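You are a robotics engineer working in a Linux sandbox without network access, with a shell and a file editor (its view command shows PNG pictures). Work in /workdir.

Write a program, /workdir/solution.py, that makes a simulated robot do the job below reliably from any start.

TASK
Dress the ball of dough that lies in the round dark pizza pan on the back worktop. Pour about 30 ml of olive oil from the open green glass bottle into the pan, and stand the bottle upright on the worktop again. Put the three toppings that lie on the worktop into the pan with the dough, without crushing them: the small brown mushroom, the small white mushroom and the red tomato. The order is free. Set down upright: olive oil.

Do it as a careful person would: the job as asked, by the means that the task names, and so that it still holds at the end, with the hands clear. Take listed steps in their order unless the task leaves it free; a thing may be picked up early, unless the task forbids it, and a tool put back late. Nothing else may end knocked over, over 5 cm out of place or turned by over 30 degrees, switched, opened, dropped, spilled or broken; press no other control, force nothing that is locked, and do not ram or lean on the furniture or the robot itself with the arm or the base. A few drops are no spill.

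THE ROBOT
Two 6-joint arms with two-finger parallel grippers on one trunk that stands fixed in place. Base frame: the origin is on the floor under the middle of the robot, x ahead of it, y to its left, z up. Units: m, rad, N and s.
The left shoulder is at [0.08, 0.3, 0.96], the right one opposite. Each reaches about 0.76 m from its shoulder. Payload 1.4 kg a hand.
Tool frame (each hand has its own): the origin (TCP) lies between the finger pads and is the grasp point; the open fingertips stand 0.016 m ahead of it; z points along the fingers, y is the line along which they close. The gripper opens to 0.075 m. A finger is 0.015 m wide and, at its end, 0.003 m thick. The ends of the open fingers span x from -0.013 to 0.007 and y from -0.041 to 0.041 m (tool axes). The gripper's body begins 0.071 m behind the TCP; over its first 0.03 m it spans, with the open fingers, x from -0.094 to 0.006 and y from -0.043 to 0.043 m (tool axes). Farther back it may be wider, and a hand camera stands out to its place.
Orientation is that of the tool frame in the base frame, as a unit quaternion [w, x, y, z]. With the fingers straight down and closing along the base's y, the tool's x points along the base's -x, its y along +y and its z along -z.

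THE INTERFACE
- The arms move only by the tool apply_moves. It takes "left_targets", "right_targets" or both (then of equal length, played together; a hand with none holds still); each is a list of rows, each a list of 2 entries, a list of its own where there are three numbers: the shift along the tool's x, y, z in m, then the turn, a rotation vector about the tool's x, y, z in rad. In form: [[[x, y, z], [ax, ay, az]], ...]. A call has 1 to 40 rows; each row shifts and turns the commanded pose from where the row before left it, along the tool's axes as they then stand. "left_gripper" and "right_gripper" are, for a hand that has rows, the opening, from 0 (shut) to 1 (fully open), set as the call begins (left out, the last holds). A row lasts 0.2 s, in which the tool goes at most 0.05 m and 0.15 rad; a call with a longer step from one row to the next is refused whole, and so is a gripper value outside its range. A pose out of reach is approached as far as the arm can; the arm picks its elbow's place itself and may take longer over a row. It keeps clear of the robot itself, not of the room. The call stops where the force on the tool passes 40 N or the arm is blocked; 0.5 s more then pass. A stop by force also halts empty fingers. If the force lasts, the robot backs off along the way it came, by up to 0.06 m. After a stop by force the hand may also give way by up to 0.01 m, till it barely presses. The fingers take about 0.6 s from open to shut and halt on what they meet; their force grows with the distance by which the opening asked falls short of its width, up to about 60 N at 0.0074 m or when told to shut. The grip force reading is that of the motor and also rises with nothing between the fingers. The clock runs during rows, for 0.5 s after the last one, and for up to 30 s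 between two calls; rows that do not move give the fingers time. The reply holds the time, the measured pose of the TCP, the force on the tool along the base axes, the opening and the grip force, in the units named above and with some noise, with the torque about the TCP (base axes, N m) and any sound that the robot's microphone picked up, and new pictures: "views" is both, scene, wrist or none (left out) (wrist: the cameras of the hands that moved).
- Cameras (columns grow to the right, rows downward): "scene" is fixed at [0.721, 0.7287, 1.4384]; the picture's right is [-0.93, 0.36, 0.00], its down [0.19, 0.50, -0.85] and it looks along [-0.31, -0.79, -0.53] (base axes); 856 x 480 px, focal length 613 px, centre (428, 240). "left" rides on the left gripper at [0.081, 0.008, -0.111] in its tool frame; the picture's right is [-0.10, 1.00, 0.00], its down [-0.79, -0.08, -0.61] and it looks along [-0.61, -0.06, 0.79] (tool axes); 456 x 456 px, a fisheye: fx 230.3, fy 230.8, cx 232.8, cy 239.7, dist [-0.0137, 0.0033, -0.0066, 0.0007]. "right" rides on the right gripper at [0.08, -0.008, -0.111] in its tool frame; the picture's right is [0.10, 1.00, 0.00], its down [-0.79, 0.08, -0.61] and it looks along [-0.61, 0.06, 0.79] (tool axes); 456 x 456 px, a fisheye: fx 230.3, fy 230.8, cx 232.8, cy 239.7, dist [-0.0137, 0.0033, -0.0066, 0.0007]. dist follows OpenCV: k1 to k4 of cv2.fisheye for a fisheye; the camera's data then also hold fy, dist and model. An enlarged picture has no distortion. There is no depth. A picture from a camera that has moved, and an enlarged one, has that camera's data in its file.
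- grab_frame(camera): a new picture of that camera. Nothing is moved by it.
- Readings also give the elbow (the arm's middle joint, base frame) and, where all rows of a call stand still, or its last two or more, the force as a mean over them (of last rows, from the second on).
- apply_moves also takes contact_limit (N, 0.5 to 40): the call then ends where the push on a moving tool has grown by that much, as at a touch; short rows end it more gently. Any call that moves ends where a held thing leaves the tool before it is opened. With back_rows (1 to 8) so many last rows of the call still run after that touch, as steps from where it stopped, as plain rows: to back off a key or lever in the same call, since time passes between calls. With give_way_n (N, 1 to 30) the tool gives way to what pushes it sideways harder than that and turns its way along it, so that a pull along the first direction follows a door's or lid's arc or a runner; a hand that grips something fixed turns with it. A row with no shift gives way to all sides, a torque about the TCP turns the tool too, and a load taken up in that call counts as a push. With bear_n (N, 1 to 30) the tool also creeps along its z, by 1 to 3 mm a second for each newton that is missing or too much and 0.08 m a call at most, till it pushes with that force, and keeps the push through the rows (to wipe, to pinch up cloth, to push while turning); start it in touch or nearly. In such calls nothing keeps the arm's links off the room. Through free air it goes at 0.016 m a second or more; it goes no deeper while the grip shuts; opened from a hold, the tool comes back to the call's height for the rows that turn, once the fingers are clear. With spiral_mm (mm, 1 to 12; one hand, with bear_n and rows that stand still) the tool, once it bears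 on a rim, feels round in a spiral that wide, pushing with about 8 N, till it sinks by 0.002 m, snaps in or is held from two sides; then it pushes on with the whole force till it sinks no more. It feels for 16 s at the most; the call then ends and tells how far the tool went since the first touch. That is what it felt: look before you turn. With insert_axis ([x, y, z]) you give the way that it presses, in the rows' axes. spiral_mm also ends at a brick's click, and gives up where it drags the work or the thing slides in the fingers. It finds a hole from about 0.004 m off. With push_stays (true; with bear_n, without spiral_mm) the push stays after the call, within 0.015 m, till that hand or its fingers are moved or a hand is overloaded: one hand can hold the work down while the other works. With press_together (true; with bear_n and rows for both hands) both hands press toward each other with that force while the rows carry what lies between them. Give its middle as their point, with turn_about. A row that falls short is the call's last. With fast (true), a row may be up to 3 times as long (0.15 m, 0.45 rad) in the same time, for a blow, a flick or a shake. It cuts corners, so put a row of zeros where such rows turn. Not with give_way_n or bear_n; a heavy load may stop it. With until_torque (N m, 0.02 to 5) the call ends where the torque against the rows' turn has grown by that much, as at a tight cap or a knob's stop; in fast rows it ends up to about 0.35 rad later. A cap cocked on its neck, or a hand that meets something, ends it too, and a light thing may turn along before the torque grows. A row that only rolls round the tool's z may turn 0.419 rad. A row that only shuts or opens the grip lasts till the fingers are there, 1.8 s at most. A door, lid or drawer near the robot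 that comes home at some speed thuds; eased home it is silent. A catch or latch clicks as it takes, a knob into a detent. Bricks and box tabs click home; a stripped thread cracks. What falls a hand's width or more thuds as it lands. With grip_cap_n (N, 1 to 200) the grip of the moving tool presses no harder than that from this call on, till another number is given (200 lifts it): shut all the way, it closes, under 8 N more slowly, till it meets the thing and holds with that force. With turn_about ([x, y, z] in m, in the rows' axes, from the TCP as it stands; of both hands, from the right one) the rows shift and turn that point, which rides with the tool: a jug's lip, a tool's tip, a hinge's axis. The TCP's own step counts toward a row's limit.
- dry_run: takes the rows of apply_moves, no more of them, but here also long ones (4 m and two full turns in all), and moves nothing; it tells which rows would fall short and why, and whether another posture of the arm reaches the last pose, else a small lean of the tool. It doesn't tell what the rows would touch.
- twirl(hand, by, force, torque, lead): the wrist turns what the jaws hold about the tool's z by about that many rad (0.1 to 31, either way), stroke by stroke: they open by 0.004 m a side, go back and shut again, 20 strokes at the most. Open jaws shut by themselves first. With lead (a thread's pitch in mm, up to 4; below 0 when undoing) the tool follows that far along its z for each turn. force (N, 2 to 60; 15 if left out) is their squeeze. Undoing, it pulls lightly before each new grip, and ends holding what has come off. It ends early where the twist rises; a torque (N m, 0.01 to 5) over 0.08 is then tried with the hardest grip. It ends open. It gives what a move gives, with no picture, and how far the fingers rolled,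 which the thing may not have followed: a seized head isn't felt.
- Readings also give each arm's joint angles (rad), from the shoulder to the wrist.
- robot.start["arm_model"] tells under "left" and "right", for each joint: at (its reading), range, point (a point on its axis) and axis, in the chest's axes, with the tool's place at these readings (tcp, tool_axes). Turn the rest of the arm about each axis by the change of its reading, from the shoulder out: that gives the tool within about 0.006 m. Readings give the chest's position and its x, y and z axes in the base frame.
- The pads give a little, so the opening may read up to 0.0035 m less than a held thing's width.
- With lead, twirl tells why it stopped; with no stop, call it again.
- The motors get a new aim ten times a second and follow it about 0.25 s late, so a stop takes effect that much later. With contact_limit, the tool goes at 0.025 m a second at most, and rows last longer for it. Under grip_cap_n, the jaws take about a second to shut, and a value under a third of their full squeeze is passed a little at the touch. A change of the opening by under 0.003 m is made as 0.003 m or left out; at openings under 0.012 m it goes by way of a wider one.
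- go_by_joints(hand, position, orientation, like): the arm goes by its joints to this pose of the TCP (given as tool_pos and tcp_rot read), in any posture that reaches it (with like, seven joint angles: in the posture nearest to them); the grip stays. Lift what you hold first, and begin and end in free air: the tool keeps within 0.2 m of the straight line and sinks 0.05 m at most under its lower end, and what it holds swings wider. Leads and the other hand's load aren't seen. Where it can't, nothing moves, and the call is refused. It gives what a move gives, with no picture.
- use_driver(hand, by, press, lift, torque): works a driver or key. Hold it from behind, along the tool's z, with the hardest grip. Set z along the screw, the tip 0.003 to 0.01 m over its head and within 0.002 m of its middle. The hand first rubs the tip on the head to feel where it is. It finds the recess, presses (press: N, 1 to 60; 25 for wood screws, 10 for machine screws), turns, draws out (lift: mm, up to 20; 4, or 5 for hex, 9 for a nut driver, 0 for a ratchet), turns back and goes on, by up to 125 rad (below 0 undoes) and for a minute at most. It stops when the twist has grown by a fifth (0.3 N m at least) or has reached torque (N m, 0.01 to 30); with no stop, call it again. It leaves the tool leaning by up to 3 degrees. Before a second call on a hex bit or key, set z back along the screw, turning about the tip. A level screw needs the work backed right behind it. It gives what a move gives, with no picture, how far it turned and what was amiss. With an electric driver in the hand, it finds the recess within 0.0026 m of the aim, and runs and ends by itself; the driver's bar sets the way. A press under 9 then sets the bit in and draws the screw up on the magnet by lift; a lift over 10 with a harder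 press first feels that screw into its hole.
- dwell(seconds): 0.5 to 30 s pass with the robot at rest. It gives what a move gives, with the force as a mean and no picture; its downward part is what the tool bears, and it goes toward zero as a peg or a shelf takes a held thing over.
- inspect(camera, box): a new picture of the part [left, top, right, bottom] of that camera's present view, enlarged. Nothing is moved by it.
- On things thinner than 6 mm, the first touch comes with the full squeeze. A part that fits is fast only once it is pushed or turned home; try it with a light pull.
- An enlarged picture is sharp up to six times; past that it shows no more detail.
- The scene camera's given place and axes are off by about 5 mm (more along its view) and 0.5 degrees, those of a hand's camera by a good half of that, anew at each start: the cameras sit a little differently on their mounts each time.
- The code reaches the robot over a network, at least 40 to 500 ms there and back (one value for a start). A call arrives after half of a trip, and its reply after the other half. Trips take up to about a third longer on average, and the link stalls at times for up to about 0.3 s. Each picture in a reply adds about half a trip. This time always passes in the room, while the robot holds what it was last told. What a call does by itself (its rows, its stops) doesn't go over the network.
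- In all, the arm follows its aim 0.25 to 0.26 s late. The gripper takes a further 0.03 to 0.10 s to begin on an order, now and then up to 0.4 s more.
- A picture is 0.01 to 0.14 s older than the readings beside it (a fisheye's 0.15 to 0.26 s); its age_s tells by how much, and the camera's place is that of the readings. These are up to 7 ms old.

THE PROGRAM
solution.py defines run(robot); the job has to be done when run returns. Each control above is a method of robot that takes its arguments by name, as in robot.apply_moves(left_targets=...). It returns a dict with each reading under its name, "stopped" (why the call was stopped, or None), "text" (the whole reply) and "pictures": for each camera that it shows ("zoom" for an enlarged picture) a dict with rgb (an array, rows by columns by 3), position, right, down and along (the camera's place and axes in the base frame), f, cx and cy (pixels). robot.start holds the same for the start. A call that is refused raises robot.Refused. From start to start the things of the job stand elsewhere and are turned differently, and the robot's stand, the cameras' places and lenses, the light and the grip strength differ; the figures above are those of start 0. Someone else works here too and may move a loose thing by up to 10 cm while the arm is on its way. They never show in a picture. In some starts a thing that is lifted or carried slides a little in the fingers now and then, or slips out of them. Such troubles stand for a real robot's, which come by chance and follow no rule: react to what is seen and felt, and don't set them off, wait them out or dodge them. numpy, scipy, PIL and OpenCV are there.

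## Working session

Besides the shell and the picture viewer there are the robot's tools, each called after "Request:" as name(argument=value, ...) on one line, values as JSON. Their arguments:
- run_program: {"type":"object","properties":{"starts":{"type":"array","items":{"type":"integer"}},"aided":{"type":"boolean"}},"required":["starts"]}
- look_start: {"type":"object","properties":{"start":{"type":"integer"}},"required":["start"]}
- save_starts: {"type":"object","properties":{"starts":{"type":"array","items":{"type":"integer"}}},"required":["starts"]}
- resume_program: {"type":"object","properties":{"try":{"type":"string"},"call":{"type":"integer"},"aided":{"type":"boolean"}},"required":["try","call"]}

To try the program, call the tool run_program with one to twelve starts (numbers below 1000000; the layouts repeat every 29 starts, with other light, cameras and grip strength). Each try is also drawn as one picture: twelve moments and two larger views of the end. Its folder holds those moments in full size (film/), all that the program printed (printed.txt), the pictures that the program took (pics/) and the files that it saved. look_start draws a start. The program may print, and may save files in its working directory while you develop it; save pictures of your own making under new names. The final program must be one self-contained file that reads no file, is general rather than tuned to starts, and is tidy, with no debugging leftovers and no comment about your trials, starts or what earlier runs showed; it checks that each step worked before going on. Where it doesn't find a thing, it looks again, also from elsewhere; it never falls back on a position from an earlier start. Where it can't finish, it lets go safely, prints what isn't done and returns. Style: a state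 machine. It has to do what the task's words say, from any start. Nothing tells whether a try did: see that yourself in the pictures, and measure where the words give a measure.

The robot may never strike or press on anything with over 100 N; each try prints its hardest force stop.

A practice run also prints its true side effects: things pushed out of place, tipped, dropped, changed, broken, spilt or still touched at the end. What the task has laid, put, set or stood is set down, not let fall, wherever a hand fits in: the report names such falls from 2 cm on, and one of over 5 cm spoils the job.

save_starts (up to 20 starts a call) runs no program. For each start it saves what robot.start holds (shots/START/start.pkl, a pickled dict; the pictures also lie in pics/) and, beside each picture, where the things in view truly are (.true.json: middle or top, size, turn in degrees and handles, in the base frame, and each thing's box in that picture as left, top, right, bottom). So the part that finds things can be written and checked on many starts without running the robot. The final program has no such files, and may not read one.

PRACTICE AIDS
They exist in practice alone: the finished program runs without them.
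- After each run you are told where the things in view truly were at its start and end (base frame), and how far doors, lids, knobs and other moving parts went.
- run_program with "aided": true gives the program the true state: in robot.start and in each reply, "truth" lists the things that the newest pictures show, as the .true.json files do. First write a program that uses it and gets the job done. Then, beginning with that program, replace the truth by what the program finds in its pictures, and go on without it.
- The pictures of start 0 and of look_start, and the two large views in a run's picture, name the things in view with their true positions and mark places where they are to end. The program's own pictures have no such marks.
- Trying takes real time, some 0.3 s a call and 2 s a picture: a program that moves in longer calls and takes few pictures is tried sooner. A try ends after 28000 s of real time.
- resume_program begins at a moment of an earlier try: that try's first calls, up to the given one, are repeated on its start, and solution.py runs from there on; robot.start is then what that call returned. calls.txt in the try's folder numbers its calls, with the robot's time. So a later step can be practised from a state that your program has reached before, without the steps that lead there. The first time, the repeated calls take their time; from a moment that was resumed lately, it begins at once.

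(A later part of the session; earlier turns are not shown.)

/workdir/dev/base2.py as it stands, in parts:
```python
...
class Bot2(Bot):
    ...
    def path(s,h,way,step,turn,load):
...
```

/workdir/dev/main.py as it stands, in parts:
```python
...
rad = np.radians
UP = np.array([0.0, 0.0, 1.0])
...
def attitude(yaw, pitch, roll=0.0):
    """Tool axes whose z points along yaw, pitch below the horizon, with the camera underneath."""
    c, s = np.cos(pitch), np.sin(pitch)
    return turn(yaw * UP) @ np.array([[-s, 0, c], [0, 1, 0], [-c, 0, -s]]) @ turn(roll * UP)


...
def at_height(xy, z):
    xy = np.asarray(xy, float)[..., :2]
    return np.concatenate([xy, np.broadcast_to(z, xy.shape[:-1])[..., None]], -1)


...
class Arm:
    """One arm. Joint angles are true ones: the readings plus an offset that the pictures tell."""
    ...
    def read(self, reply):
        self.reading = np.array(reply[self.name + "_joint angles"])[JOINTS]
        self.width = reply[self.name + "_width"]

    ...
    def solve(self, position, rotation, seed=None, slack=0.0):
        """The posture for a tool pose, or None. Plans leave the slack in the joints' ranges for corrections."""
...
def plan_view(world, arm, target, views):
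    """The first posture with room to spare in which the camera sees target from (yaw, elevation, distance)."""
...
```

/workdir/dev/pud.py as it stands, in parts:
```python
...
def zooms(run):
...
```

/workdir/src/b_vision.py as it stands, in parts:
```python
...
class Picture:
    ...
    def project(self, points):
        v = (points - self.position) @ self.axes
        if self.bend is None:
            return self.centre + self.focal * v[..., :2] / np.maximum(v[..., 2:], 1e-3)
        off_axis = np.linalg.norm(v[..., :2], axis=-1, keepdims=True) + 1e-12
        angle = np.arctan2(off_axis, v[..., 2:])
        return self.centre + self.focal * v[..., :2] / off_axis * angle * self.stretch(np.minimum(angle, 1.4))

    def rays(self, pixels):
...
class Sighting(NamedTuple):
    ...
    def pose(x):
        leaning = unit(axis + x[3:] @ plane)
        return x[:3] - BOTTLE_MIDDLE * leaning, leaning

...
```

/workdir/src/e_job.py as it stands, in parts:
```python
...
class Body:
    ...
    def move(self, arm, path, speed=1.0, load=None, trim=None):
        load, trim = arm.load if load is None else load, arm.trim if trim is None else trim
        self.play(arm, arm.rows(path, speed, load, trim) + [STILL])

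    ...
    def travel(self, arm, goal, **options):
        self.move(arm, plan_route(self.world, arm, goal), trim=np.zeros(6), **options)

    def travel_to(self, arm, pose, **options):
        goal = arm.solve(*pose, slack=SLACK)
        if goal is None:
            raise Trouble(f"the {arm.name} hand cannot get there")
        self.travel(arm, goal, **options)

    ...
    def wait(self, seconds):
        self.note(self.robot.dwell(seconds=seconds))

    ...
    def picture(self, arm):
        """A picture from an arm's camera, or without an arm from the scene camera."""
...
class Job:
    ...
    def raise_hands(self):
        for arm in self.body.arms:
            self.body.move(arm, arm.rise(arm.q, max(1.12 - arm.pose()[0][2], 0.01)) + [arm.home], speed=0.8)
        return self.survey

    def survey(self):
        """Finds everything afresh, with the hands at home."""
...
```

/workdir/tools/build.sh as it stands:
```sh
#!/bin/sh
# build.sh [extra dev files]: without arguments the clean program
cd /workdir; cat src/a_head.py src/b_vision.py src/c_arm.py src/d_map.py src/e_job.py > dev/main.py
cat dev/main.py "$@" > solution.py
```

View /workdir/view/a.png

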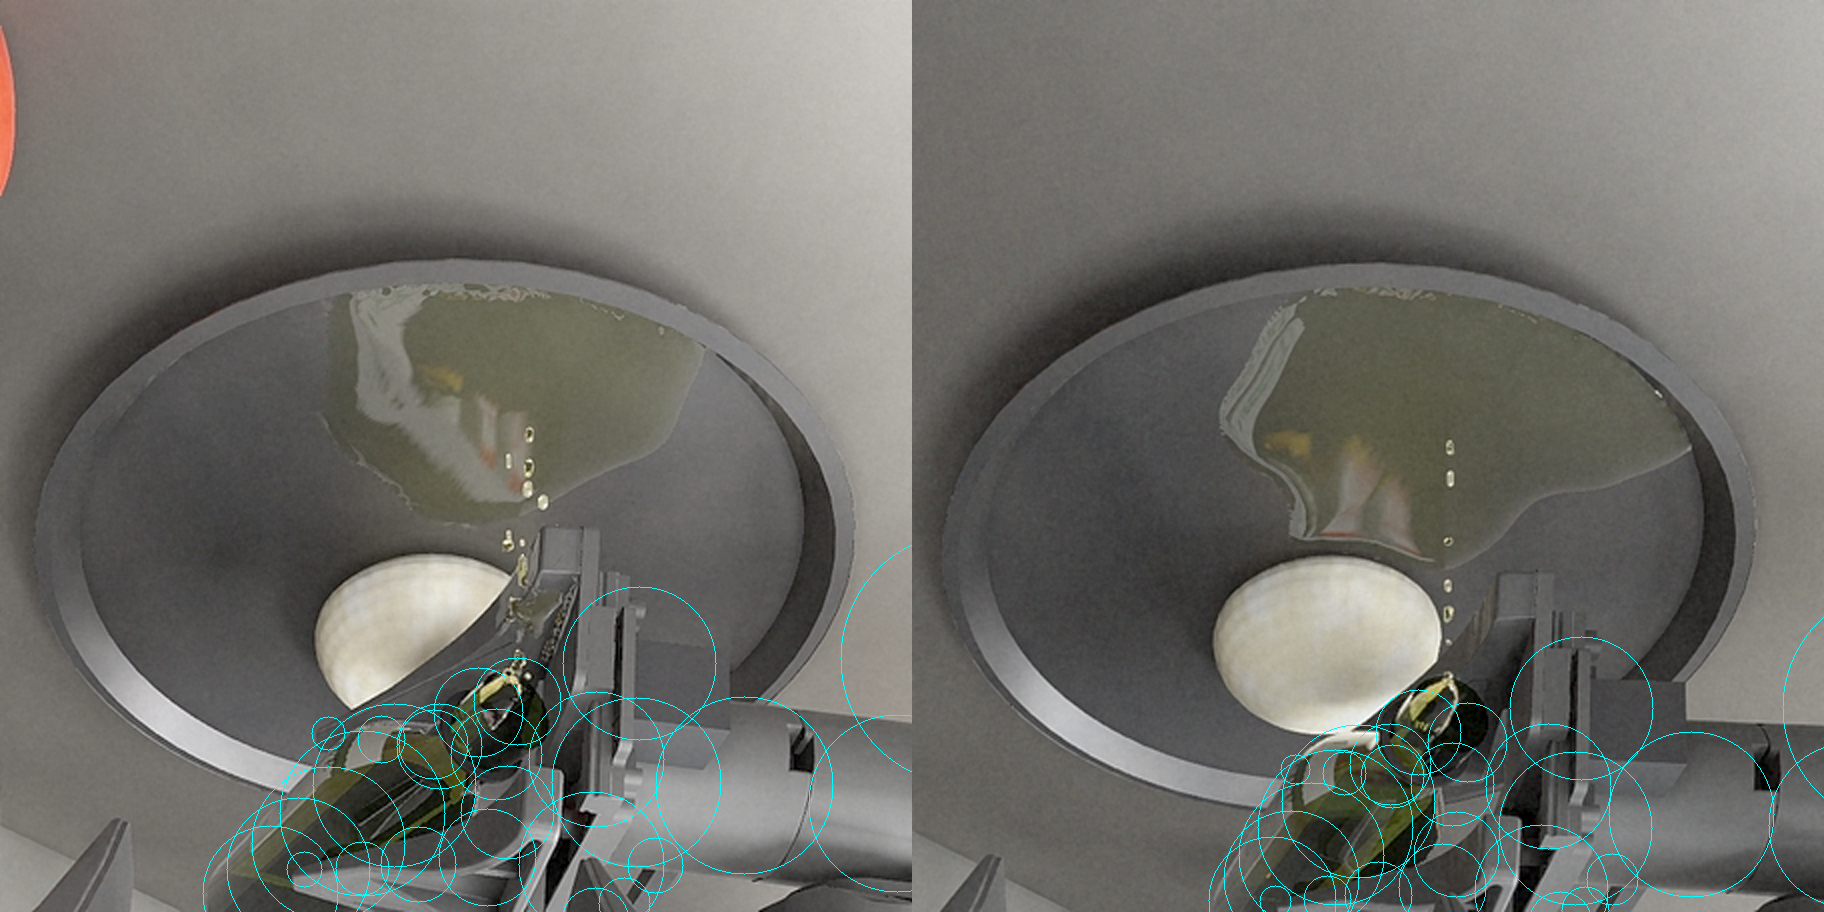

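```bash
cd /workdir && cat > /tmp/t.py <<'EOF'
import sys;sys.path.insert(0,'dev')
from pud import *
for run,pts in(('019_start104',[(540,528),(598,528),(535,570),(355,706),(295,875),(500,690),(528,440)]),('019_start112',[(1497-912,573),(1556-912,573),(1490-912,615),(1430-912,700)])):
    L,Z=zooms(run);z=Z[-4];p=z['pic'];a=Arm('left',L[0][2]);a.read([r for n,kw,r,_ in L[:z['i']] if 'left_width' in r][-1]);pos,rot=a.pose(a.reading+z['note']['x'][:6])
    e=(p.position-pos)@rot;print(run,'eye',e,'width',a.width,'tcp',pos,'up',UP@rot,'foot',z['note']['foot'],'mouth',z['note']['foot']+.198*z['note']['axis'],'dough',(at_height(z['note']['x'][12:14],.844)-pos)@rot)
    for u in pts:
        d=p.rays(np.array(u)/2.)@rot
        print(u,d,*[f'x={x}: {(e+d*(x-e[0])/d[0])[1:]*1e3}' for x in(0.005,-.03,-.06,-.09)])
EOF
python /tmp/t.py; ls runs/019_start104/film runs/019_start104/pics | head -30
```

```text
019_start104 eye [-0.294  0.179 -0.027] width 0.0592 tcp [ 0.584 -0.088  0.937] up [ 0.089  0.993 -0.079] foot [ 0.101 -0.     0.042] mouth [-0.075  0.    -0.049] dough [ 0.021 -0.098 -0.024]
(540, 528) [ 0.661 -0.745 -0.091] x=0.005: [-158.432  -67.923] x=-0.03: [-118.941  -63.101] x=-0.06: [-85.092 -58.968] x=-0.09: [-51.242 -54.834]
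(598, 528) [ 0.652 -0.744 -0.146] x=0.005: [-162.263  -93.781] x=-0.03: [-122.323  -85.929] x=-0.06: [-88.089 -79.199] x=-0.09: [-53.855 -72.468]
(535, 570) [ 0.688 -0.719 -0.093] x=0.005: [-133.624  -67.2  ] x=-0.03: [-97.04  -62.463] x=-0.06: [-65.682 -58.402] x=-0.09: [-34.325 -54.342]
(355, 706) [ 0.791 -0.607  0.074] x=0.005: [-50.79    1.286] x=-0.03: [-23.913  -2.002] x=-0.06: [-0.876 -4.821] x=-0.09: [22.161 -7.64 ]
(295, 875) [ 0.888 -0.445  0.119] x=0.005: [28.785 13.338] x=-0.03: [46.336  8.637] x=-0.06: [61.381  4.608] x=-0.09: [76.425  0.579]
(500, 690) [ 0.77  -0.634 -0.077] x=0.005: [-67.226 -56.824] x=-0.03: [-38.423 -53.303] x=-0.06: [-13.735 -50.285] x=-0.09: [ 10.953 -47.266]
(528, 440) [ 0.606 -0.793 -0.065] x=0.005: [-212.665  -59.042] x=-0.03: [-166.819  -55.261] x=-0.06: [-127.522  -52.02 ] x=-0.09: [-88.225 -48.779]
019_start112 eye [-0.336  0.161 -0.037] width 0.0601 tcp [ 0.63  -0.014  0.935] up [ 0.028  0.996 -0.084] foot [ 0.09  -0.     0.028] mouth [-0.094 -0.    -0.044] dough [-0.001 -0.091  0.004]
(585, 573) [ 0.746 -0.662 -0.068] x=0.005: [-142.288  -67.969] x=-0.03: [-111.216  -64.784] x=-0.06: [-84.583 -62.053] x=-0.09: [-57.95  -59.323]
(644, 573) [ 0.741 -0.66  -0.123] x=0.005: [-143.068  -93.602] x=-0.03: [-111.916  -87.788] x=-0.06: [-85.214 -82.805] x=-0.09: [-58.512 -77.822]
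(578, 615) [ 0.771 -0.633 -0.067] x=0.005: [-119.385  -66.504] x=-0.03: [-90.662 -63.468] x=-0.06: [-66.041 -60.867] x=-0.09: [-41.421 -58.265]
(518, 700) [ 0.824 -0.566 -0.018] x=0.005: [-73.889 -44.205] x=-0.03: [-49.83  -43.456] x=-0.06: [-29.208 -42.814] x=-0.09: [ -8.586 -42.172]
runs/019_start104/film:
00_0s.png
01_18s.png
02_41s.png
03_63s.png
04_80s.png
05_97s.png
06_129s.png
07_153s.png
08_180s.png
09_212s.png
10_265s.png
11_287s.png

runs/019_start104/pics:
000_left.json
000_left.png
000_right.json
000_right.png
000_scene.json
000_scene.png
005_left.json
005_left.png
007_right.json
007_right.png
008_scene.json
008_scene.png
013_left.json
013_left.png
016_left.json
```

```bash
cd /workdir && cat > dev/x5.py <<'EOF'
def DEV(rec,job):
    body,world=job.body,job.world
    def go():
        job.raise_hands();job.survey();L,R=body.arms
        body.travel_to(L,(np.array([.50,.14,1.14]),attitude(0.,0.)))
        target=np.array([.41,.14,1.15])
        q=plan_view(world,R,target,[(rad(y),rad(e),d) for e in(0,8,15,22) for d in(.36,.32,.40) for y in(90,80,70)])
        body.travel(R,q)
        for roll in(0,45,90,-45,-90):
            body.move(L,[L.solve(np.array([.50,.14,1.14]),attitude(0.,0.,rad(roll)),L.q)]);body.wait(1)
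            p=body.picture(R);u=p.project(target);rec.inspect(camera='right',box=[int(v) for v in np.clip([*(u-130),*(u+130)],0,455)])
    job.run=go
EOF
tools/build.sh dev/hook.py dev/x5.py
```

```text
(no output)
```

Request:
run_program(starts=[23], aided=true)

```text
start 23: the program ran to its end; ended at 51 s after 34 calls; force stops 0; side effects: none; picture: runs/024_start23/film.png
truly, at the start (base frame, m): olive oil bottle middle [0.532, 0.287, 0.919], turned 154.0 degrees; pizza pan middle [0.52, 0.0, 0.831], turned -90.0 degrees; back counter worktop top [0.598, -0.305, 0.82], turned -90.0 degrees; mushroom middle [0.403, 0.246, 0.842], turned 137.0 degrees; mushroom middle [0.437, -0.344, 0.842], turned -33.0 degrees; tomato middle [0.582, -0.337, 0.846], turned 88.0 degrees; lid middle [0.55, 0.4, 0.828], turned -90.0 degrees; pepper mill middle [0.623, 0.241, 0.871], turned -90.0 degrees; dough ball middle [0.52, 0.0, 0.844]; pepper mill head middle [0.623, 0.241, 0.943], turned to 0.0 degrees (shut 0.0, open 360.0); top left back counter drawer middle [0.538, 0.484, 0.709], slid to 0.0 (shut 0.0, open 0.455); mixer bowl middle [0.53, 0.617, 0.936], turned -90.0 degrees; stand mixer beater middle [0.53, 0.635, 0.951], turned to 0.0 degrees (shut 0.0, open 180.0); caper jar middle [0.707, 0.39, 0.886], turned -140.0 degrees; lid middle [0.707, 0.39, 0.949], turned -140.0 degrees; second left back counter drawer middle [0.538, 0.484, 0.581], slid to 0.0 (shut 0.0, open 0.455)
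truly, at the end (base frame, m): olive oil bottle middle [0.532, 0.287, 0.919], turned 154.0 degrees; pizza pan middle [0.52, 0.0, 0.831], turned -90.0 degrees; back counter worktop top [0.598, -0.305, 0.82], turned -90.0 degrees; mushroom middle [0.403, 0.246, 0.842], turned 137.0 degrees; mushroom middle [0.437, -0.344, 0.842], turned -33.0 degrees; tomato middle [0.582, -0.337, 0.846], turned 88.0 degrees; pepper mill head middle [0.623, 0.241, 0.943], turned to 0.0 degrees (shut 0.0, open 360.0); pepper mill middle [0.623, 0.241, 0.871], turned -90.0 degrees; dough ball middle [0.52, 0.0, 0.844]; lid middle [0.707, 0.39, 0.949], turned -140.0 degrees; lid middle [0.55, 0.4, 0.828], turned -90.0 degrees; caper jar middle [0.707, 0.39, 0.886], turned -140.0 degrees; salt shaker middle [0.643, -0.115, 1.614], turned -83.0 degrees; salt shaker middle [0.645, -0.177, 1.614], turned -85.0 degrees
truly, parts that move: pepper mill head turns from 0 (shut) to 360 (open) degrees: 0 at the start, 0 to 0 on the way, 0 at the end; top left back counter drawer slides from 0 (shut) to 455 (open) mm: 0 at the start, 0 to 0 on the way, 0 at the end; stand mixer beater turns from 0 (shut) to 180 (open) degrees: 0 at the start, 0 to 0 on the way, 0 at the end; second left back counter drawer slides from 0 (shut) to 455 (open) mm: 0 at the start, 0 to 0 on the way, 0 at the end; middle back counter cupboard door turns from 0 (shut) to 94 (open) degrees: 0 at the start, 0 to 0 on the way, 0 at the end
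```

```bash
cd /workdir && wc -l src/*.py && cat src/a_head.py src/c_arm.py
```

```text
  132 src/a_head.py
  346 src/b_vision.py
  176 src/c_arm.py
  368 src/d_map.py
  520 src/e_job.py
 1542 total
"""Dresses the dough in the pizza pan: about 30 ml of olive oil, then three toppings.

The hand cameras find the things, and the same sightings correct the arms' pose readings.
Every grasp and every way is checked for reach and clearance before the arm moves.
The oil is measured by the area of its puddle, which the free hand watches.
Class Job is the state machine.
"""
from functools import cached_property
from typing import Callable, NamedTuple

import cv2
import numpy as np
from scipy.optimize import least_squares

rad = np.radians
UP = np.array([0.0, 0.0, 1.0])

# ------------------------------------------------------------------ the things (m, N, ml)

WORKTOP = 0.82
WORK_AREA = np.array([[0.24, -0.62], [0.90, 0.62]])
PAN_RADIUS, PAN_RIM, PAN_FLOOR, FLOOR_RADIUS = 0.164, 0.843, 0.824, 0.147


# Colours are lightness, redness and yellowness relative to the worktop.
def is_red(light, red, yellow):
    return (red > 0.5) & (light > -0.8)


def is_brown(light, red, yellow):
    return (red > 0.09) & (red < 0.5) & (yellow > 0.1) & (light > 0.1)


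def is_cream(light, red, yellow):
    return (light > 0.4) & (abs(red) < 0.12) & (yellow < 0.4)


def is_white(light, red, yellow):
    return is_cream(light, red, yellow) & (yellow < 0.25)


def is_mushroom(*colour):
    return is_brown(*colour) | is_cream(*colour)


class Round(NamedTuple):
    """A thing that looks like a flattened ball."""
    label: str
    radius: float
    half_height: float
    middle: float  # height of its widest part over what it lies on
    top: float
    colour: Callable
    channels: tuple = (1, 0, 0)  # the mix of red, green and blue in which its outline is clearest
    contrast: tuple = (1, 0, 0)  # the mix of lightness, redness and yellowness by which it stands out
    fallen: bool = False  # it may lie any way up


ROUND = {
    "dough": Round("dough", 0.0508, 0.024, 0.017, 0.045, is_cream),
    "tomato": Round("tomato", 0.0338, 0.028, 0.026, 0.055, is_red, (1, -1, 0), (0, 1, 0)),
    "white": Round("white mushroom", 0.0260, 0.017, 0.029, 0.045, is_white),
    "brown": Round("brown mushroom", 0.0256, 0.016, 0.029, 0.045, is_brown, (2, 0, -1), (1, 1, 1)),
}
FALLEN = {
    "tomato": ROUND["tomato"]._replace(fallen=True),
    "white": ROUND["white"]._replace(fallen=True, radius=0.0253),
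    "brown": ROUND["brown"]._replace(fallen=True, radius=0.0247, colour=is_mushroom),
}
TOPPINGS = ("white", "tomato", "brown")
THINGS = (*ROUND, "bottle")
SOFT_GRIP = 5.5

# (height, radius) from the foot to the mouth
BOTTLE = np.array([(0.001, 0.0300), (0.004, 0.0305), (0.131, 0.0305), (0.164, 0.013), (0.198, 0.013)])
BOTTLE_HEIGHT, BOTTLE_MIDDLE = 0.198, 0.10
BOTTLE_WEIGHT, BOTTLE_MASS_HEIGHT = 4.5, 0.075
DRY_TILT = rad(78)  # no oil runs yet
OIL_WANTED = 30.0
OIL_PER_AREA = 2200.0  # ml in a square metre of settled puddle


def label(name):
    return ROUND[name].label if name in ROUND else name


class Trouble(Exception):
    """A step did not work."""


# ------------------------------------------------------------------ geometry

def unit(v):
    return v / np.linalg.norm(v, axis=-1, keepdims=True)


def turn(vector):
    return cv2.Rodrigues(np.asarray(vector, float))[0]


def turn_vector(rotation):
    return cv2.Rodrigues(np.ascontiguousarray(rotation))[0].ravel()


def attitude(yaw, pitch, roll=0.0):
    """Tool axes whose z points along yaw, pitch below the horizon, with the camera underneath."""
    c, s = np.cos(pitch), np.sin(pitch)
    return turn(yaw * UP) @ np.array([[-s, 0, c], [0, 1, 0], [-c, 0, -s]]) @ turn(roll * UP)


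def heading(angle):
    return np.stack([np.cos(angle), np.sin(angle), np.zeros_like(angle)], -1)


def bearing(v):
    return np.arctan2(v[1], v[0])


def at_height(xy, z):
    xy = np.asarray(xy, float)[..., :2]
    return np.concatenate([xy, np.broadcast_to(z, xy.shape[:-1])[..., None]], -1)


def in_work_area(points):
    xy = points[..., :2]
    return ((xy > WORK_AREA[0]) & (xy < WORK_AREA[1])).all(-1)


def grid(xs, ys):
    return np.stack(np.meshgrid(xs, ys, indexing="ij"), -1)


# ------------------------------------------------------------------ the arms

JOINTS = [0, 1, 3, 4, 5, 6]  # the moving ones among the seven readings
STIFFNESS = np.array([80.0, 80.0, 80.0, 10.0, 10.0, 10.0])  # N m / rad
STRETCHED = rad(14)  # the elbow's angle when the arm is straight
SLACK = rad(3)
CAMERA = np.array([0.081, 0.0, -0.111])
OPENING = 0.075


def mirrored(*balls):
    return [(x, side * y, z, radius) for x, y, z, radius in balls for side in (1, -1)]


# balls (x, y, z, radius) in the tool frame that cover the open fingers and the rest of the hand
FINGERS = np.array(mirrored((-0.003, 0.038, 0.009, 0.007), (-0.006, 0.036, -0.012, 0.010),
                            (-0.010, 0.034, -0.032, 0.014), (-0.014, 0.030, -0.056, 0.018),
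                            (-0.045, 0.030, -0.058, 0.016)))
HAND = np.array(mirrored((-0.018, 0.022, -0.092, 0.027), (-0.070, 0.022, -0.092, 0.027), (0.088, 0.008, -0.120, 0.017))
                + [(0.015, 0, -0.125, 0.012), (0.05, 0, -0.123, 0.012), (-0.044, 0, -0.135, 0.033),
                   (-0.044, 0, -0.185, 0.035), (-0.044, 0, -0.24, 0.042), (-0.11, 0, -0.165, 0.042)])


def gripping(width, *held):
    """Balls for the fingers when they are that far apart, and for what they hold."""
    fingers = FINGERS.copy()
    fingers[:, 1] -= np.sign(fingers[:, 1]) * (OPENING - min(width, OPENING)) / 2
    return np.vstack([fingers, *held])


class Arm:
    """One arm. Joint angles are true ones: the readings plus an offset that the pictures tell."""

    def __init__(self, name, start):
        model, chest = start["arm_model"][name], np.array(start["chest position"])
        self.name = name
        self.rest = np.array(model["at"])[JOINTS]
        self.limits = np.array(model["range"])[JOINTS].T + [[rad(5)], [-rad(5)]]
        self.limits[0, 1], self.limits[0, 2], self.limits[1, 2] = rad(-55), STRETCHED + rad(8), rad(158)
        self.points = np.array(model["point"])[JOINTS] + chest
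        self.axes = unit(np.array(model["axis"])[JOINTS])
        self.cross = np.cross(np.eye(3), self.axes[:, None])
        self.tcp = np.array(model["tcp"]) + chest
        u, _, v = np.linalg.svd(np.array(model["tool_axes"]).T)
        self.tool = u @ v
        self.shoulder = self.points[0]
        self.side = np.sign(self.shoulder[1])
        self.offset = np.zeros(6)
        self.load, self.mass_at = 0.0, np.zeros(3)
        self.holds, self.grip = None, FINGERS
        self.read(start)
        self.restart()
        self.home_reading = self.solve([0.30, 0.28 * self.side, 1.13], attitude(-rad(10) * self.side, rad(58)))

    def read(self, reply):
        self.reading = np.array(reply[self.name + "_joint angles"])[JOINTS]
        self.width = reply[self.name + "_width"]

    def restart(self):
        """Takes the measured pose as the commanded one."""
        self.aim, self.trim, self.commanded = self.reading, np.zeros(6), self.reading

    @property
    def q(self):
        return self.aim + self.offset

    @property
    def home(self):
        """A posture high over the worktop's edge, from which the camera sees it all."""
        return self.home_reading + self.offset

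    def chain(self, q):
        """The tool's position and axes and the joints' points and axes, for one or many postures."""
        angle = (q - self.rest)[..., None, None]
        turns = np.eye(3) + np.sin(angle) * self.cross + (1 - np.cos(angle)) * (self.cross @ self.cross)
        rotation, shift = np.broadcast_to(np.eye(3), turns.shape[:-3] + (3, 3)), 0.0
        points, axes = np.empty(q.shape + (3,)), np.empty(q.shape + (3,))
        for i in range(6):
            points[..., i, :], axes[..., i, :] = rotation @ self.points[i] + shift, rotation @ self.axes[i]
            rotation = rotation @ turns[..., i, :, :]
            shift = points[..., i, :] - rotation @ self.points[i]
        return rotation @ self.tcp + shift, rotation @ self.tool, points, axes

    def pose(self, q=None):
        """The tool's pose in a posture; without one, where it has got to."""
        return self.chain(self.reading + self.offset if q is None else q)[:2]

    def correction(self, offset):
        """The rotation and shift from what is read to what is true."""
        (p0, r0), (p1, r1) = self.pose(self.reading), self.pose(self.reading + offset)
        return r1 @ r0.T, p1 - r1 @ r0.T @ p0

    def solve(self, position, rotation, seed=None, slack=0.0):
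        """The posture for a tool pose, or None. Plans leave the slack in the joints' ranges for corrections."""
        q = self.rest.copy() if seed is None else seed.copy()
        low, high = self.limits + self.offset + [[-slack], [slack]]
        for _ in range(25):
            p, r, points, axes = self.chain(q)
            error = np.r_[position - p, 0.2 * turn_vector(rotation @ r.T)]
            if error @ error < 2e-4 ** 2:
                return q
            jacobian = np.hstack([np.cross(axes, p - points), 0.2 * axes]).T
            step = np.linalg.solve(jacobian.T @ jacobian + 1e-4 * np.eye(6), jacobian.T @ error)
            before, q = q, np.clip(q + step * min(1, 0.5 / abs(step).max()), low, high)
            if abs(q - before).max() < 2e-4:
                break
        return None

    def follow(self, poses, seed=None, slack=0.0):
        """The postures for a sequence of tool poses, or None."""
        path = []
        for position, rotation in poses:
            seed = self.solve(position, rotation, seed, slack)
            if seed is None:
                return None
            path.append(seed)
        return path

    def rise(self, q, height):
        """Postures straight up from q; the fingers lift toward the horizon where the reach demands it."""
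        (position, rotation), path = self.pose(q), []
        for z in np.linspace(0, height, int(height / 0.035) + 2)[1:]:
            for tilt in [0.0] if self.holds == "bottle" else rad([0, 5, 10, 16, 24]):
                higher = self.solve(position + z * UP, rotation @ turn([0, -tilt, 0]), q)
                if higher is not None:
                    break
            else:
                break
            q, rotation = higher, rotation @ turn([0, -tilt, 0])
            path.append(q)
        return path

    def balls(self, q, grip):
        """Middles and radii of balls that cover the grip, the hand and the forearm, in this order."""
        position, rotation, points, _ = self.chain(q)
        own = np.vstack([grip, HAND])
        share = np.linspace(0.2, 1, 5)[:, None]
        forearm = (1 - share) * points[..., 3:4, :] + share * points[..., 2:3, :]
        hand = position[..., None, :] + own[:, :3] @ np.swapaxes(rotation, -1, -2)
        return np.concatenate([hand, forearm], -2), np.r_[own[:, 3], [0.037] * len(share)]

    def sag(self, q):
        """How far the joints give for each newton that the hand carries."""
        position, rotation, points, axes = self.chain(q)
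        return np.cross(axes, (position + rotation @ self.mass_at)[..., None, :] - points)[..., 2] / STIFFNESS

    def rows(self, path, speed, load, trim):
        """Rows that lead smoothly along the postures while load and trim change to the given ones."""
        aims = dense([self.aim] + [q - self.offset for q in path], least=8)
        share = np.linspace(0, 1, len(aims))[:, None]
        commands = aims + self.trim + share * (trim - self.trim)
        commands += self.sag(aims) * (self.load + share * (load - self.load))
        commands[0] = self.commanded
        positions, rotations = self.pose(commands)
        turns = [np.linalg.norm(turn_vector(a.T @ b)) for a, b in zip(rotations, rotations[1:])]
        bend = np.clip(commands[1:, 2] - STRETCHED, 0.2, 1.0)
        lengths = np.max([np.linalg.norm(np.diff(positions, axis=0), axis=1) / 0.042, np.array(turns) / 0.12,
                          abs(np.diff(commands[:, 2])) / (0.16 * bend)], axis=0)
        along = np.r_[0, np.cumsum(lengths + 1e-9)]
        time = np.linspace(0, 1, int(1.5 * along[-1] / speed) + 2)[1:]
        commands = np.array([np.interp(time ** 2 * (3 - 2 * time) * along[-1], along, c) for c in commands.T]).T
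        rows, (p0, r0) = [], self.pose(self.commanded)
        for p1, r1 in zip(*self.pose(commands)):
            rows.append([((p1 - p0) @ r0).tolist(), turn_vector(r0.T @ r1).tolist()])
            p0, r0 = p1, r1
        self.aim, self.load, self.trim, self.commanded = aims[-1], load, trim, commands[-1]
        return rows


def dense(path, least=1):
    """The postures of a path in joint space, with small steps between them."""
    legs = [np.linspace(a, b, max(int(abs(b - a).max() / 0.04) + 1, least // (len(path) - 1)) + 1)[1:]
            for a, b in zip(path, path[1:])]
    return np.vstack([path[0], *legs])
```

```bash
cd /workdir && cat src/b_vision.py
```

```text
# ------------------------------------------------------------------ pictures

class Picture:
    """A picture with its camera's pose, which can be corrected afterwards."""

    def __init__(self, data):
        self.rgb = data["rgb"].astype(np.float32)
        self.read_position = self.position = np.array(data["position"], float)
        self.read_axes = self.axes = np.array([data["right"], data["down"], data["along"]], float).T
        self.focal = np.array([data["f"], data.get("fy", data["f"])])
        self.centre = np.array([data["cx"], data["cy"]])
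        self.size = np.array(self.rgb.shape[1::-1])
        self.bend = data["dist"] if data.get("model") == "fisheye" else None

    def correct(self, rotation, shift):
        self.position, self.axes = rotation @ self.read_position + shift, rotation @ self.read_axes

    def stretch(self, angle):
        return 1 + sum(k * angle ** (2 * i + 2) for i, k in enumerate(self.bend))

    def project(self, points):
        v = (points - self.position) @ self.axes
        if self.bend is None:
            return self.centre + self.focal * v[..., :2] / np.maximum(v[..., 2:], 1e-3)
        off_axis = np.linalg.norm(v[..., :2], axis=-1, keepdims=True) + 1e-12
        angle = np.arctan2(off_axis, v[..., 2:])
        return self.centre + self.focal * v[..., :2] / off_axis * angle * self.stretch(np.minimum(angle, 1.4))

    def rays(self, pixels):
        xy = (pixels - self.centre) / self.focal
        if self.bend is None:
            return unit(at_height(xy, 1.0)) @ self.axes.T
        angle = bent = np.linalg.norm(xy, axis=-1, keepdims=True) + 1e-12
        for _ in range(4):
            angle = bent / self.stretch(angle)
        return np.concatenate([xy / bent * np.sin(angle), np.cos(angle)], -1) @ self.axes.T

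    def shows(self, pixels):
        inside = ((pixels > 2) & (pixels < self.size - 3)).all(-1)
        if self.bend is not None:
            inside &= np.linalg.norm((pixels - self.centre) / self.focal, axis=-1) < 1.07
        return inside

    @staticmethod
    def sample(image, pixels):
        table = np.asarray(pixels, np.float32).reshape(-1, pixels.shape[-2], 2)
        values = cv2.remap(image, table, None, cv2.INTER_LINEAR, borderMode=cv2.BORDER_REPLICATE)
        return values.reshape(pixels.shape[:-1] + image.shape[2:])

    @cached_property
    def colours(self):
        """Lightness, redness and yellowness as logarithms, so that exposure and cast only shift them."""
        log = np.log(cv2.GaussianBlur(self.rgb, (0, 0), 0.7) + 6)
        return np.dstack([log.mean(2), log[..., 0] - log[..., 1], log[..., 1] - log[..., 2]])

    @cached_property
    def tones(self):
        """The colours relative to those of the worktop."""
        pixels = grid(np.arange(2, self.size[0], 6), np.arange(2, self.size[1], 6)).reshape(-1, 2)
        pixels = pixels[self.shows(pixels)]
        rays = self.rays(pixels)
        hits = self.position + rays * (WORKTOP - self.position[2]) / np.minimum(rays[:, 2:], -1e-6)
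        on_top = in_work_area(hits) & (hits[:, 0] > 0.42)
        pixels = pixels[on_top] if on_top.sum() > 50 else pixels
        return self.colours - np.median(self.colours[pixels[:, 1], pixels[:, 0]], axis=0)


# ------------------------------------------------------------------ finding round things

class Sighting(NamedTuple):
    """A thing's middle in the camera's axes, with the relative errors across and along the view."""
    offset: np.ndarray
    across: float
    along: float
    quality: float

    def point(self, picture):
        return picture.position + picture.axes @ self.offset


def has_colour(thing, tones):
    return thing.colour(*np.moveaxis(tones, -1, 0))


def flatness(thing, way):
    return np.sqrt(way[2] ** 2 + (thing.half_height / thing.radius) ** 2 * (1 - way[2] ** 2))


def squash(level=0.0, slanting=0.0):
    return np.array([[1 + level, slanting], [slanting, 1 - level]])


def colour_seeds(picture, thing):
    """Directions, angular radii and contrasts of the largest discs that fit into patches of a thing's colour."""
    mask = has_colour(thing, picture.tones).astype(np.uint8)
    for outline in cv2.findContours(mask, cv2.RETR_LIST, cv2.CHAIN_APPROX_SIMPLE)[0]:
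        if cv2.contourArea(outline) < 1500:
            cv2.drawContours(mask, [outline], 0, 1, cv2.FILLED)
    depth = cv2.distanceTransform(mask, cv2.DIST_L2, 5)
    rows, columns = np.nonzero((depth >= 3) & (depth == cv2.dilate(depth, np.ones((7, 7)))))
    taken, ring = [], heading(np.linspace(0, 2 * np.pi, 12, endpoint=False))[:, :2]
    for i in np.argsort(-depth[rows, columns])[:200]:
        pixel, radius = np.array([columns[i], rows[i]], float), depth[rows[i], columns[i]]
        if all(np.linalg.norm(pixel - other) > reach for other, reach in taken):
            taken.append((pixel, radius))
            way, *rim = picture.rays(pixel + radius * np.array([(0, 0), (1, 0), (0, 1), (-1, 0), (0, -1)]))
            inner, outer = (picture.sample(picture.tones, pixel + r * ring) for r in (0.6 * radius, 1.5 * radius + 2))
            contrast = np.percentile((inner - outer) @ thing.contrast, 35)
            yield way, np.linalg.norm(rim - way, axis=1).mean() / flatness(thing, way), contrast


def measure_round(picture, thing, way, angle, held=False):
    """Fits an ellipse to a round thing's outline near a guess; None where there is none of that colour."""
    signal = cv2.GaussianBlur(picture.rgb @ np.float32(thing.channels), (0, 0), 0.7)
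    spokes = heading(np.linspace(0, 2 * np.pi, 48, endpoint=False))[:, :2]
    each, near, pixel = np.arange(len(spokes)), np.arange(-2, 3), 1 / picture.focal[0]
    shape = np.diag([1.0, flatness(thing, way)])
    for least, most in ((0.6, 1.55), (0.8, 1.2)):
        level = unit(np.cross(way, UP + 1e-6))
        plane = shape @ [level, np.cross(way, level)]
        radii = np.arange(least * angle - pixel, most * angle + 2 * pixel, pixel / 2)
        pixels = picture.project(picture.position + way + radii[:, None] * (spokes @ plane)[:, None])
        profile = picture.sample(signal, pixels)
        fall = np.maximum(profile[:, :-2] - profile[:, 2:], 1e-3)
        edge = np.clip(fall.argmax(1), 2, fall.shape[1] - 3)
        weights = fall[each[:, None], edge[:, None] + near] ** 2
        reach = radii[edge + 1] + pixel / 2 * (weights @ near) / weights.sum(1)
        seen = picture.shows(pixels[each, np.minimum(edge + 5, len(radii) - 1)])
        if seen.mean() < 0.55:
            return None
        points, tolerance = (reach[:, None] * spokes)[seen] / angle, 0.03 + 0.25 * pixel / angle
        fit = least_squares(lambda x: (np.linalg.norm((points - x[:2]) @ squash(*x[3:]), axis=1) - x[2]) / tolerance,
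                            [0, 0, np.median(reach[seen]) / angle] + [0, 0] * thing.fallen, loss="cauchy")
        shape = np.linalg.pinv(squash(*fit.x[3:])) @ shape
        longest, shortest = np.linalg.svd(shape)[1]
        way, angle, shape = unit(way + angle * fit.x[:2] @ plane), angle * fit.x[2] * longest, shape / longest
        if not 3 * pixel < angle < 0.6 or thing.fallen and shortest < 0.52 * longest:
            return None
    ring = spokes @ shape @ [level, np.cross(way, level)]
    inner, outer = (picture.sample(picture.tones, picture.project(picture.position + way + radius * ring))
                    for radius in (0.7 * angle, 1.15 * angle + 2 * pixel))
    stands_out = (inner - outer) @ thing.contrast > 0.25
    fitting = ((abs(fit.fun) < 2) & stands_out[seen]).sum() / len(spokes)
    if fitting < 0.45 or not held and (fitting < 0.55 or has_colour(thing, inner).mean() < 0.45):
        return None
    doubt = 1 + 8 * (1 - fitting) + thing.fallen
    return Sighting(way @ picture.axes * thing.radius / np.sin(np.arctan(angle)),
                    doubt * (0.3 * pixel + 0.015 * angle), doubt * (0.02 + 0.4 * pixel / angle), fitting)


def find_round(picture, thing, expected=None):
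    """All sightings of a round thing that could lie on the worktop."""
    seeds = []
    for way, angle, contrast in colour_seeds(picture, thing):
        distance = thing.radius / np.sin(angle)
        height = picture.position[2] + way[2] * distance - WORKTOP - thing.middle
        if abs(height) < 0.02 + 0.4 * distance and distance < 1.6:
            seeds.append((abs(height) / distance - contrast, way, angle))
    seeds = [seed[1:] for seed in sorted(seeds, key=lambda seed: seed[0])[:5]]
    if expected is not None and picture.shows(picture.project(expected)):
        offset = expected - picture.position
        seeds.append((unit(offset), thing.radius / np.linalg.norm(offset)))
    return [s for s in (measure_round(picture, thing, *seed) for seed in seeds) if s is not None]


# ------------------------------------------------------------------ finding the bottle and the pan

def edge_scores(picture, pixels, normals, reach):
    """How much like an outline it looks at each half pixel along the normals: a step with calm outside."""
    steps = np.arange(-reach - 1, reach + 4.1, 0.5)
    line = pixels[:, None] + steps[:, None] * normals[:, None]
    sideways = normals[:, None, ::-1] * [1, -1]
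    profile = np.mean([picture.sample(picture.colours, line + k * sideways) for k in range(-2, 3)], axis=0)
    step = ((profile[:, 4:] - profile[:, :-4]) ** 2).sum(2)
    step /= step + 0.1 ** 2
    return (step[:, :-6] - 0.3 * (step[:, 5:-1] + step[:, 6:])).astype(np.float32)


def fit_outline(picture, outline, guess, spread):
    """The parameters near guess for which outline(parameters) lies best on edges, and how well."""
    guess, spread = np.array(guess, float), np.array(spread, float)
    best, chance = guess, np.random.default_rng(0)
    for width in (1.0, 0.35, 0.12):
        points, outward = outline(best)
        pixels = picture.project(points)
        seen = picture.shows(pixels)
        if seen.mean() < 0.5:
            return guess, 0.0
        normals = unit(picture.project(points + 1e-4 * outward) - pixels)
        slopes = np.stack([100 * ((picture.project(outline(best + nudge / 100)[0]) - pixels) * normals).sum(1)
                           for nudge in np.diag(spread)], 1)[seen]
        reach = min(int(3 * width * np.linalg.norm(slopes, axis=1).max()) + 3, 120)
        scores = edge_scores(picture, pixels[seen], normals[seen], reach)
        mean, covariance = np.zeros(len(guess)), width ** 2 * np.eye(len(guess))
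        for _ in range(7):
            blur = np.sqrt(((slopes @ covariance) * slopes).sum(1).mean())
            smooth = cv2.GaussianBlur(scores, (2 * int(blur) + 3, 1), max(0.3, 0.35 * blur))
            tries = chance.multivariate_normal(mean, covariance, 2500)
            places = np.clip(np.rint(2 * (tries @ slopes.T + reach)).astype(int), 0, scores.shape[1] - 1)
            quality = smooth[np.arange(len(scores)), places].mean(1)
            elite = np.argsort(quality - 0.004 * ((tries + (best - guess) / spread) ** 2).sum(1))[-40:]
            mean, covariance = tries[elite].mean(0), 1.3 * np.cov(tries[elite].T) + 1e-6 * np.eye(len(guess))
        best = best + mean * spread
    return best, quality[elite].mean()


def bottle_outline(eye, foot, axis, up_to=BOTTLE_HEIGHT):
    """Points on the bottle's outline as seen from eye, and the outward directions there."""
    height = (eye - foot) @ axis
    toward = eye - foot - height * axis
    distance = np.linalg.norm(toward)
    plane = np.array([toward, np.cross(axis, toward)]) / distance
    z = np.tile(np.linspace(0.004, up_to - 0.003, 36), 2)
    radius = np.interp(z, *BOTTLE.T)
    slope = (np.interp(z + 0.001, *BOTTLE.T) - np.interp(z - 0.001, *BOTTLE.T)) / 0.002
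    around = np.arccos(np.clip((radius + slope * (height - z)) / distance, -0.9, 0.9)) * np.repeat([1, -1], 36)
    radial = heading(around)[:, :2] @ plane
    points = [foot + z[:, None] * axis + radius[:, None] * radial]
    outward = [radial - slope[:, None] * axis]
    for (z, radius), side, count in ((BOTTLE[0], -1, 19), (BOTTLE[-1], 1, 7)):
        if z <= up_to:
            radial = heading(np.linspace(-1.1, 1.1, count) + np.pi * (side * (height - z) > 0))[:, :2] @ plane
            points.append(foot + z * axis + radius * radial)
            across = np.cross(np.cross(axis, radial), points[-1] - eye)
            outward.append(across * side * np.sign(across @ axis)[:, None])
    return np.vstack(points), unit(np.vstack(outward))


def measure_bottle(picture, foot, axis, shift, lean, up_to=BOTTLE_HEIGHT):
    """The bottle's foot and axis near a guess, and how well its outline fits."""
    sideways = unit(np.cross(axis, picture.position - foot))
    plane = np.array([sideways, np.cross(sideways, axis)])

    def pose(x):
        leaning = unit(axis + x[3:] @ plane)
        return x[:3] - BOTTLE_MIDDLE * leaning, leaning

    x, quality = fit_outline(picture, lambda x: bottle_outline(picture.position, *pose(x), up_to),
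                             np.r_[foot + BOTTLE_MIDDLE * axis, 0, 0], [shift] * 3 + [lean] * 2)
    return (*pose(x), quality)


def column_means(picture, image, places, heights, aside=0.0):
    """The mean of an image over upright lines at the places; NaN where they are mostly out of view."""
    sideways = unit(np.cross(at_height(places, WORKTOP) - picture.position, UP))
    points = (at_height(places, WORKTOP) + aside * sideways)[..., None, :] + heights[:, None] * UP
    pixels = picture.project(points)
    seen = picture.shows(pixels)
    mean = (picture.sample(image, pixels) * seen).sum(-1) / np.maximum(seen.sum(-1), 1)
    return np.where(seen.mean(-1) > 0.6, mean, np.nan)


def peaks(places, scores, least, apart):
    """The best places with a score over least, at least that far apart."""
    places, scores, found = places.reshape(-1, 2), np.nan_to_num(scores.ravel(), nan=-np.inf), []
    while scores.max() > least and len(found) < 6:
        found.append(places[scores.argmax()])
        scores = np.where(np.linalg.norm(places - found[-1], axis=1) < apart, -np.inf, scores)
    return found


def places_near(low, high, step=0.008):
    return grid(*(np.arange(a, b, step) for a, b in zip(low, high)))


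def bottle_likeness(picture, places):
    """High where an upright thing with a yellow-green foot and a dark top stands at a place."""
    light, red, yellow = np.moveaxis(cv2.GaussianBlur(picture.tones, (0, 0), 1.0), -1, 0)
    green = np.clip(yellow - 2.5 * np.maximum(red, 0) - 2 * np.maximum(light - 0.1, 0), 0, 0.3) / 0.3
    foot, body, neck = np.linspace(0, 0.012, 3), np.linspace(0.02, 0.13, 8), np.linspace(0.145, 0.19, 4)

    def contrast(image, heights, inner, outer):
        mean = [column_means(picture, image, places, heights, aside) for aside in (-outer, -inner, inner, outer)]
        return (mean[1] + mean[2] - mean[0] - mean[3]) / 2

    dark = np.clip(-light, -0.4, 0.6)
    return (contrast(green, foot, 0.018, 0.045) + 0.5 * contrast(green, body, 0.018, 0.045)
            + 0.7 * contrast(dark, neck, 0.006, 0.035))


def find_bottle(picture, low, high):
    """The sighting of the upright bottle between two corners, or None."""
    places, best = places_near(low, high), None
    for place in peaks(places, bottle_likeness(picture, places), 0.25, 0.04)[:3]:
        foot, axis, quality = measure_bottle(picture, at_height(place, WORKTOP), UP, 0.008, 0.015)
        if quality > (best[0] if best else 0.52):
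            best = quality, foot + BOTTLE_MIDDLE * axis
    return best and Sighting((best[1] - picture.position) @ picture.axes, 0.006, 0.025, best[0] + 0.1)


def find_brown_posts(pictures):
    """Places of upright reddish-brown things, such as a pepper mill, that the pictures agree on."""
    places, shares = places_near(*WORK_AREA), []
    for picture in pictures:
        red = cv2.GaussianBlur(picture.tones[..., 1], (0, 0), 1.2)
        brown = ((red > 0.08) & (red < 0.7) & (picture.tones[..., 0] < 0.4)).astype(np.float32)
        shares.append(column_means(picture, brown, places, np.linspace(0.005, 0.11, 8)))
    return peaks(places, np.nansum(shares, axis=0) / np.maximum(np.isfinite(shares).sum(0), 2), 0.6, 0.06)


def measure_pan(picture, guess):
    """How well a pan's rim fits near a guess, and its middle."""
    outward = heading(np.linspace(0, 2 * np.pi, 90, endpoint=False))
    middle, quality = fit_outline(picture, lambda x: (x + PAN_RADIUS * outward, outward),
                                  at_height(guess, PAN_RIM), [0.03, 0.03, 0.002])
    return quality, middle[:2]


# ------------------------------------------------------------------ measuring the oil

class Puddle:
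    """Measures the oil on the pan's floor by comparing enlarged pictures with one of the dry pan."""
    CELL = 0.0015

    def __init__(self, pan, spot, dry):
        steps = np.arange(-0.16, 0.16, self.CELL)
        self.points = at_height(pan + grid(steps, steps), PAN_FLOOR)
        self.floor = np.linalg.norm(self.points[..., :2] - pan, axis=-1) < FLOOR_RADIUS + 0.006
        self.near_spot = np.linalg.norm(self.points[..., :2] - spot, axis=-1) < 0.04
        self.dry = self.from_above(dry)

    def from_above(self, picture):
        pixels = picture.project(self.points)
        self.floor &= picture.shows(pixels)
        return cv2.GaussianBlur(picture.sample(picture.colours, pixels), (0, 0), 1.3)

    def wet(self, picture, middles, radii):
        """The cells that the puddle covers, as far as the balls round the pouring arm do not hide them."""
        offsets = middles - picture.position
        widths = np.sqrt(1 - radii ** 2 / (offsets ** 2).sum(1))
        change = self.from_above(picture) - self.dry
        floor = self.floor & (unit(self.points - picture.position) @ unit(offsets).T < widths).all(-1)
        change -= np.median(change[self.floor], axis=0)
        noise = 1.5 * np.median(abs(change[self.floor]), axis=0)
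        wet = (change[..., 2] > max(0.085, 3 * noise[2])) | (change[..., 0] > max(0.14, 4 * noise[0]))
        disc = cv2.getStructuringElement(cv2.MORPH_ELLIPSE, (7, 7))
        wet = cv2.morphologyEx((wet & floor).astype(np.uint8), cv2.MORPH_CLOSE, disc)
        wet = cv2.morphologyEx(wet, cv2.MORPH_OPEN, disc)
        cv2.drawContours(wet, cv2.findContours(wet, cv2.RETR_EXTERNAL, cv2.CHAIN_APPROX_SIMPLE)[0], -1, 1, cv2.FILLED)
        patches = cv2.connectedComponents(wet)[1]
        return np.isin(patches, patches[self.near_spot & (wet > 0)])

    def volume(self, picture, balls):
        return self.wet(picture, *balls).sum() * self.CELL ** 2 * OIL_PER_AREA
```

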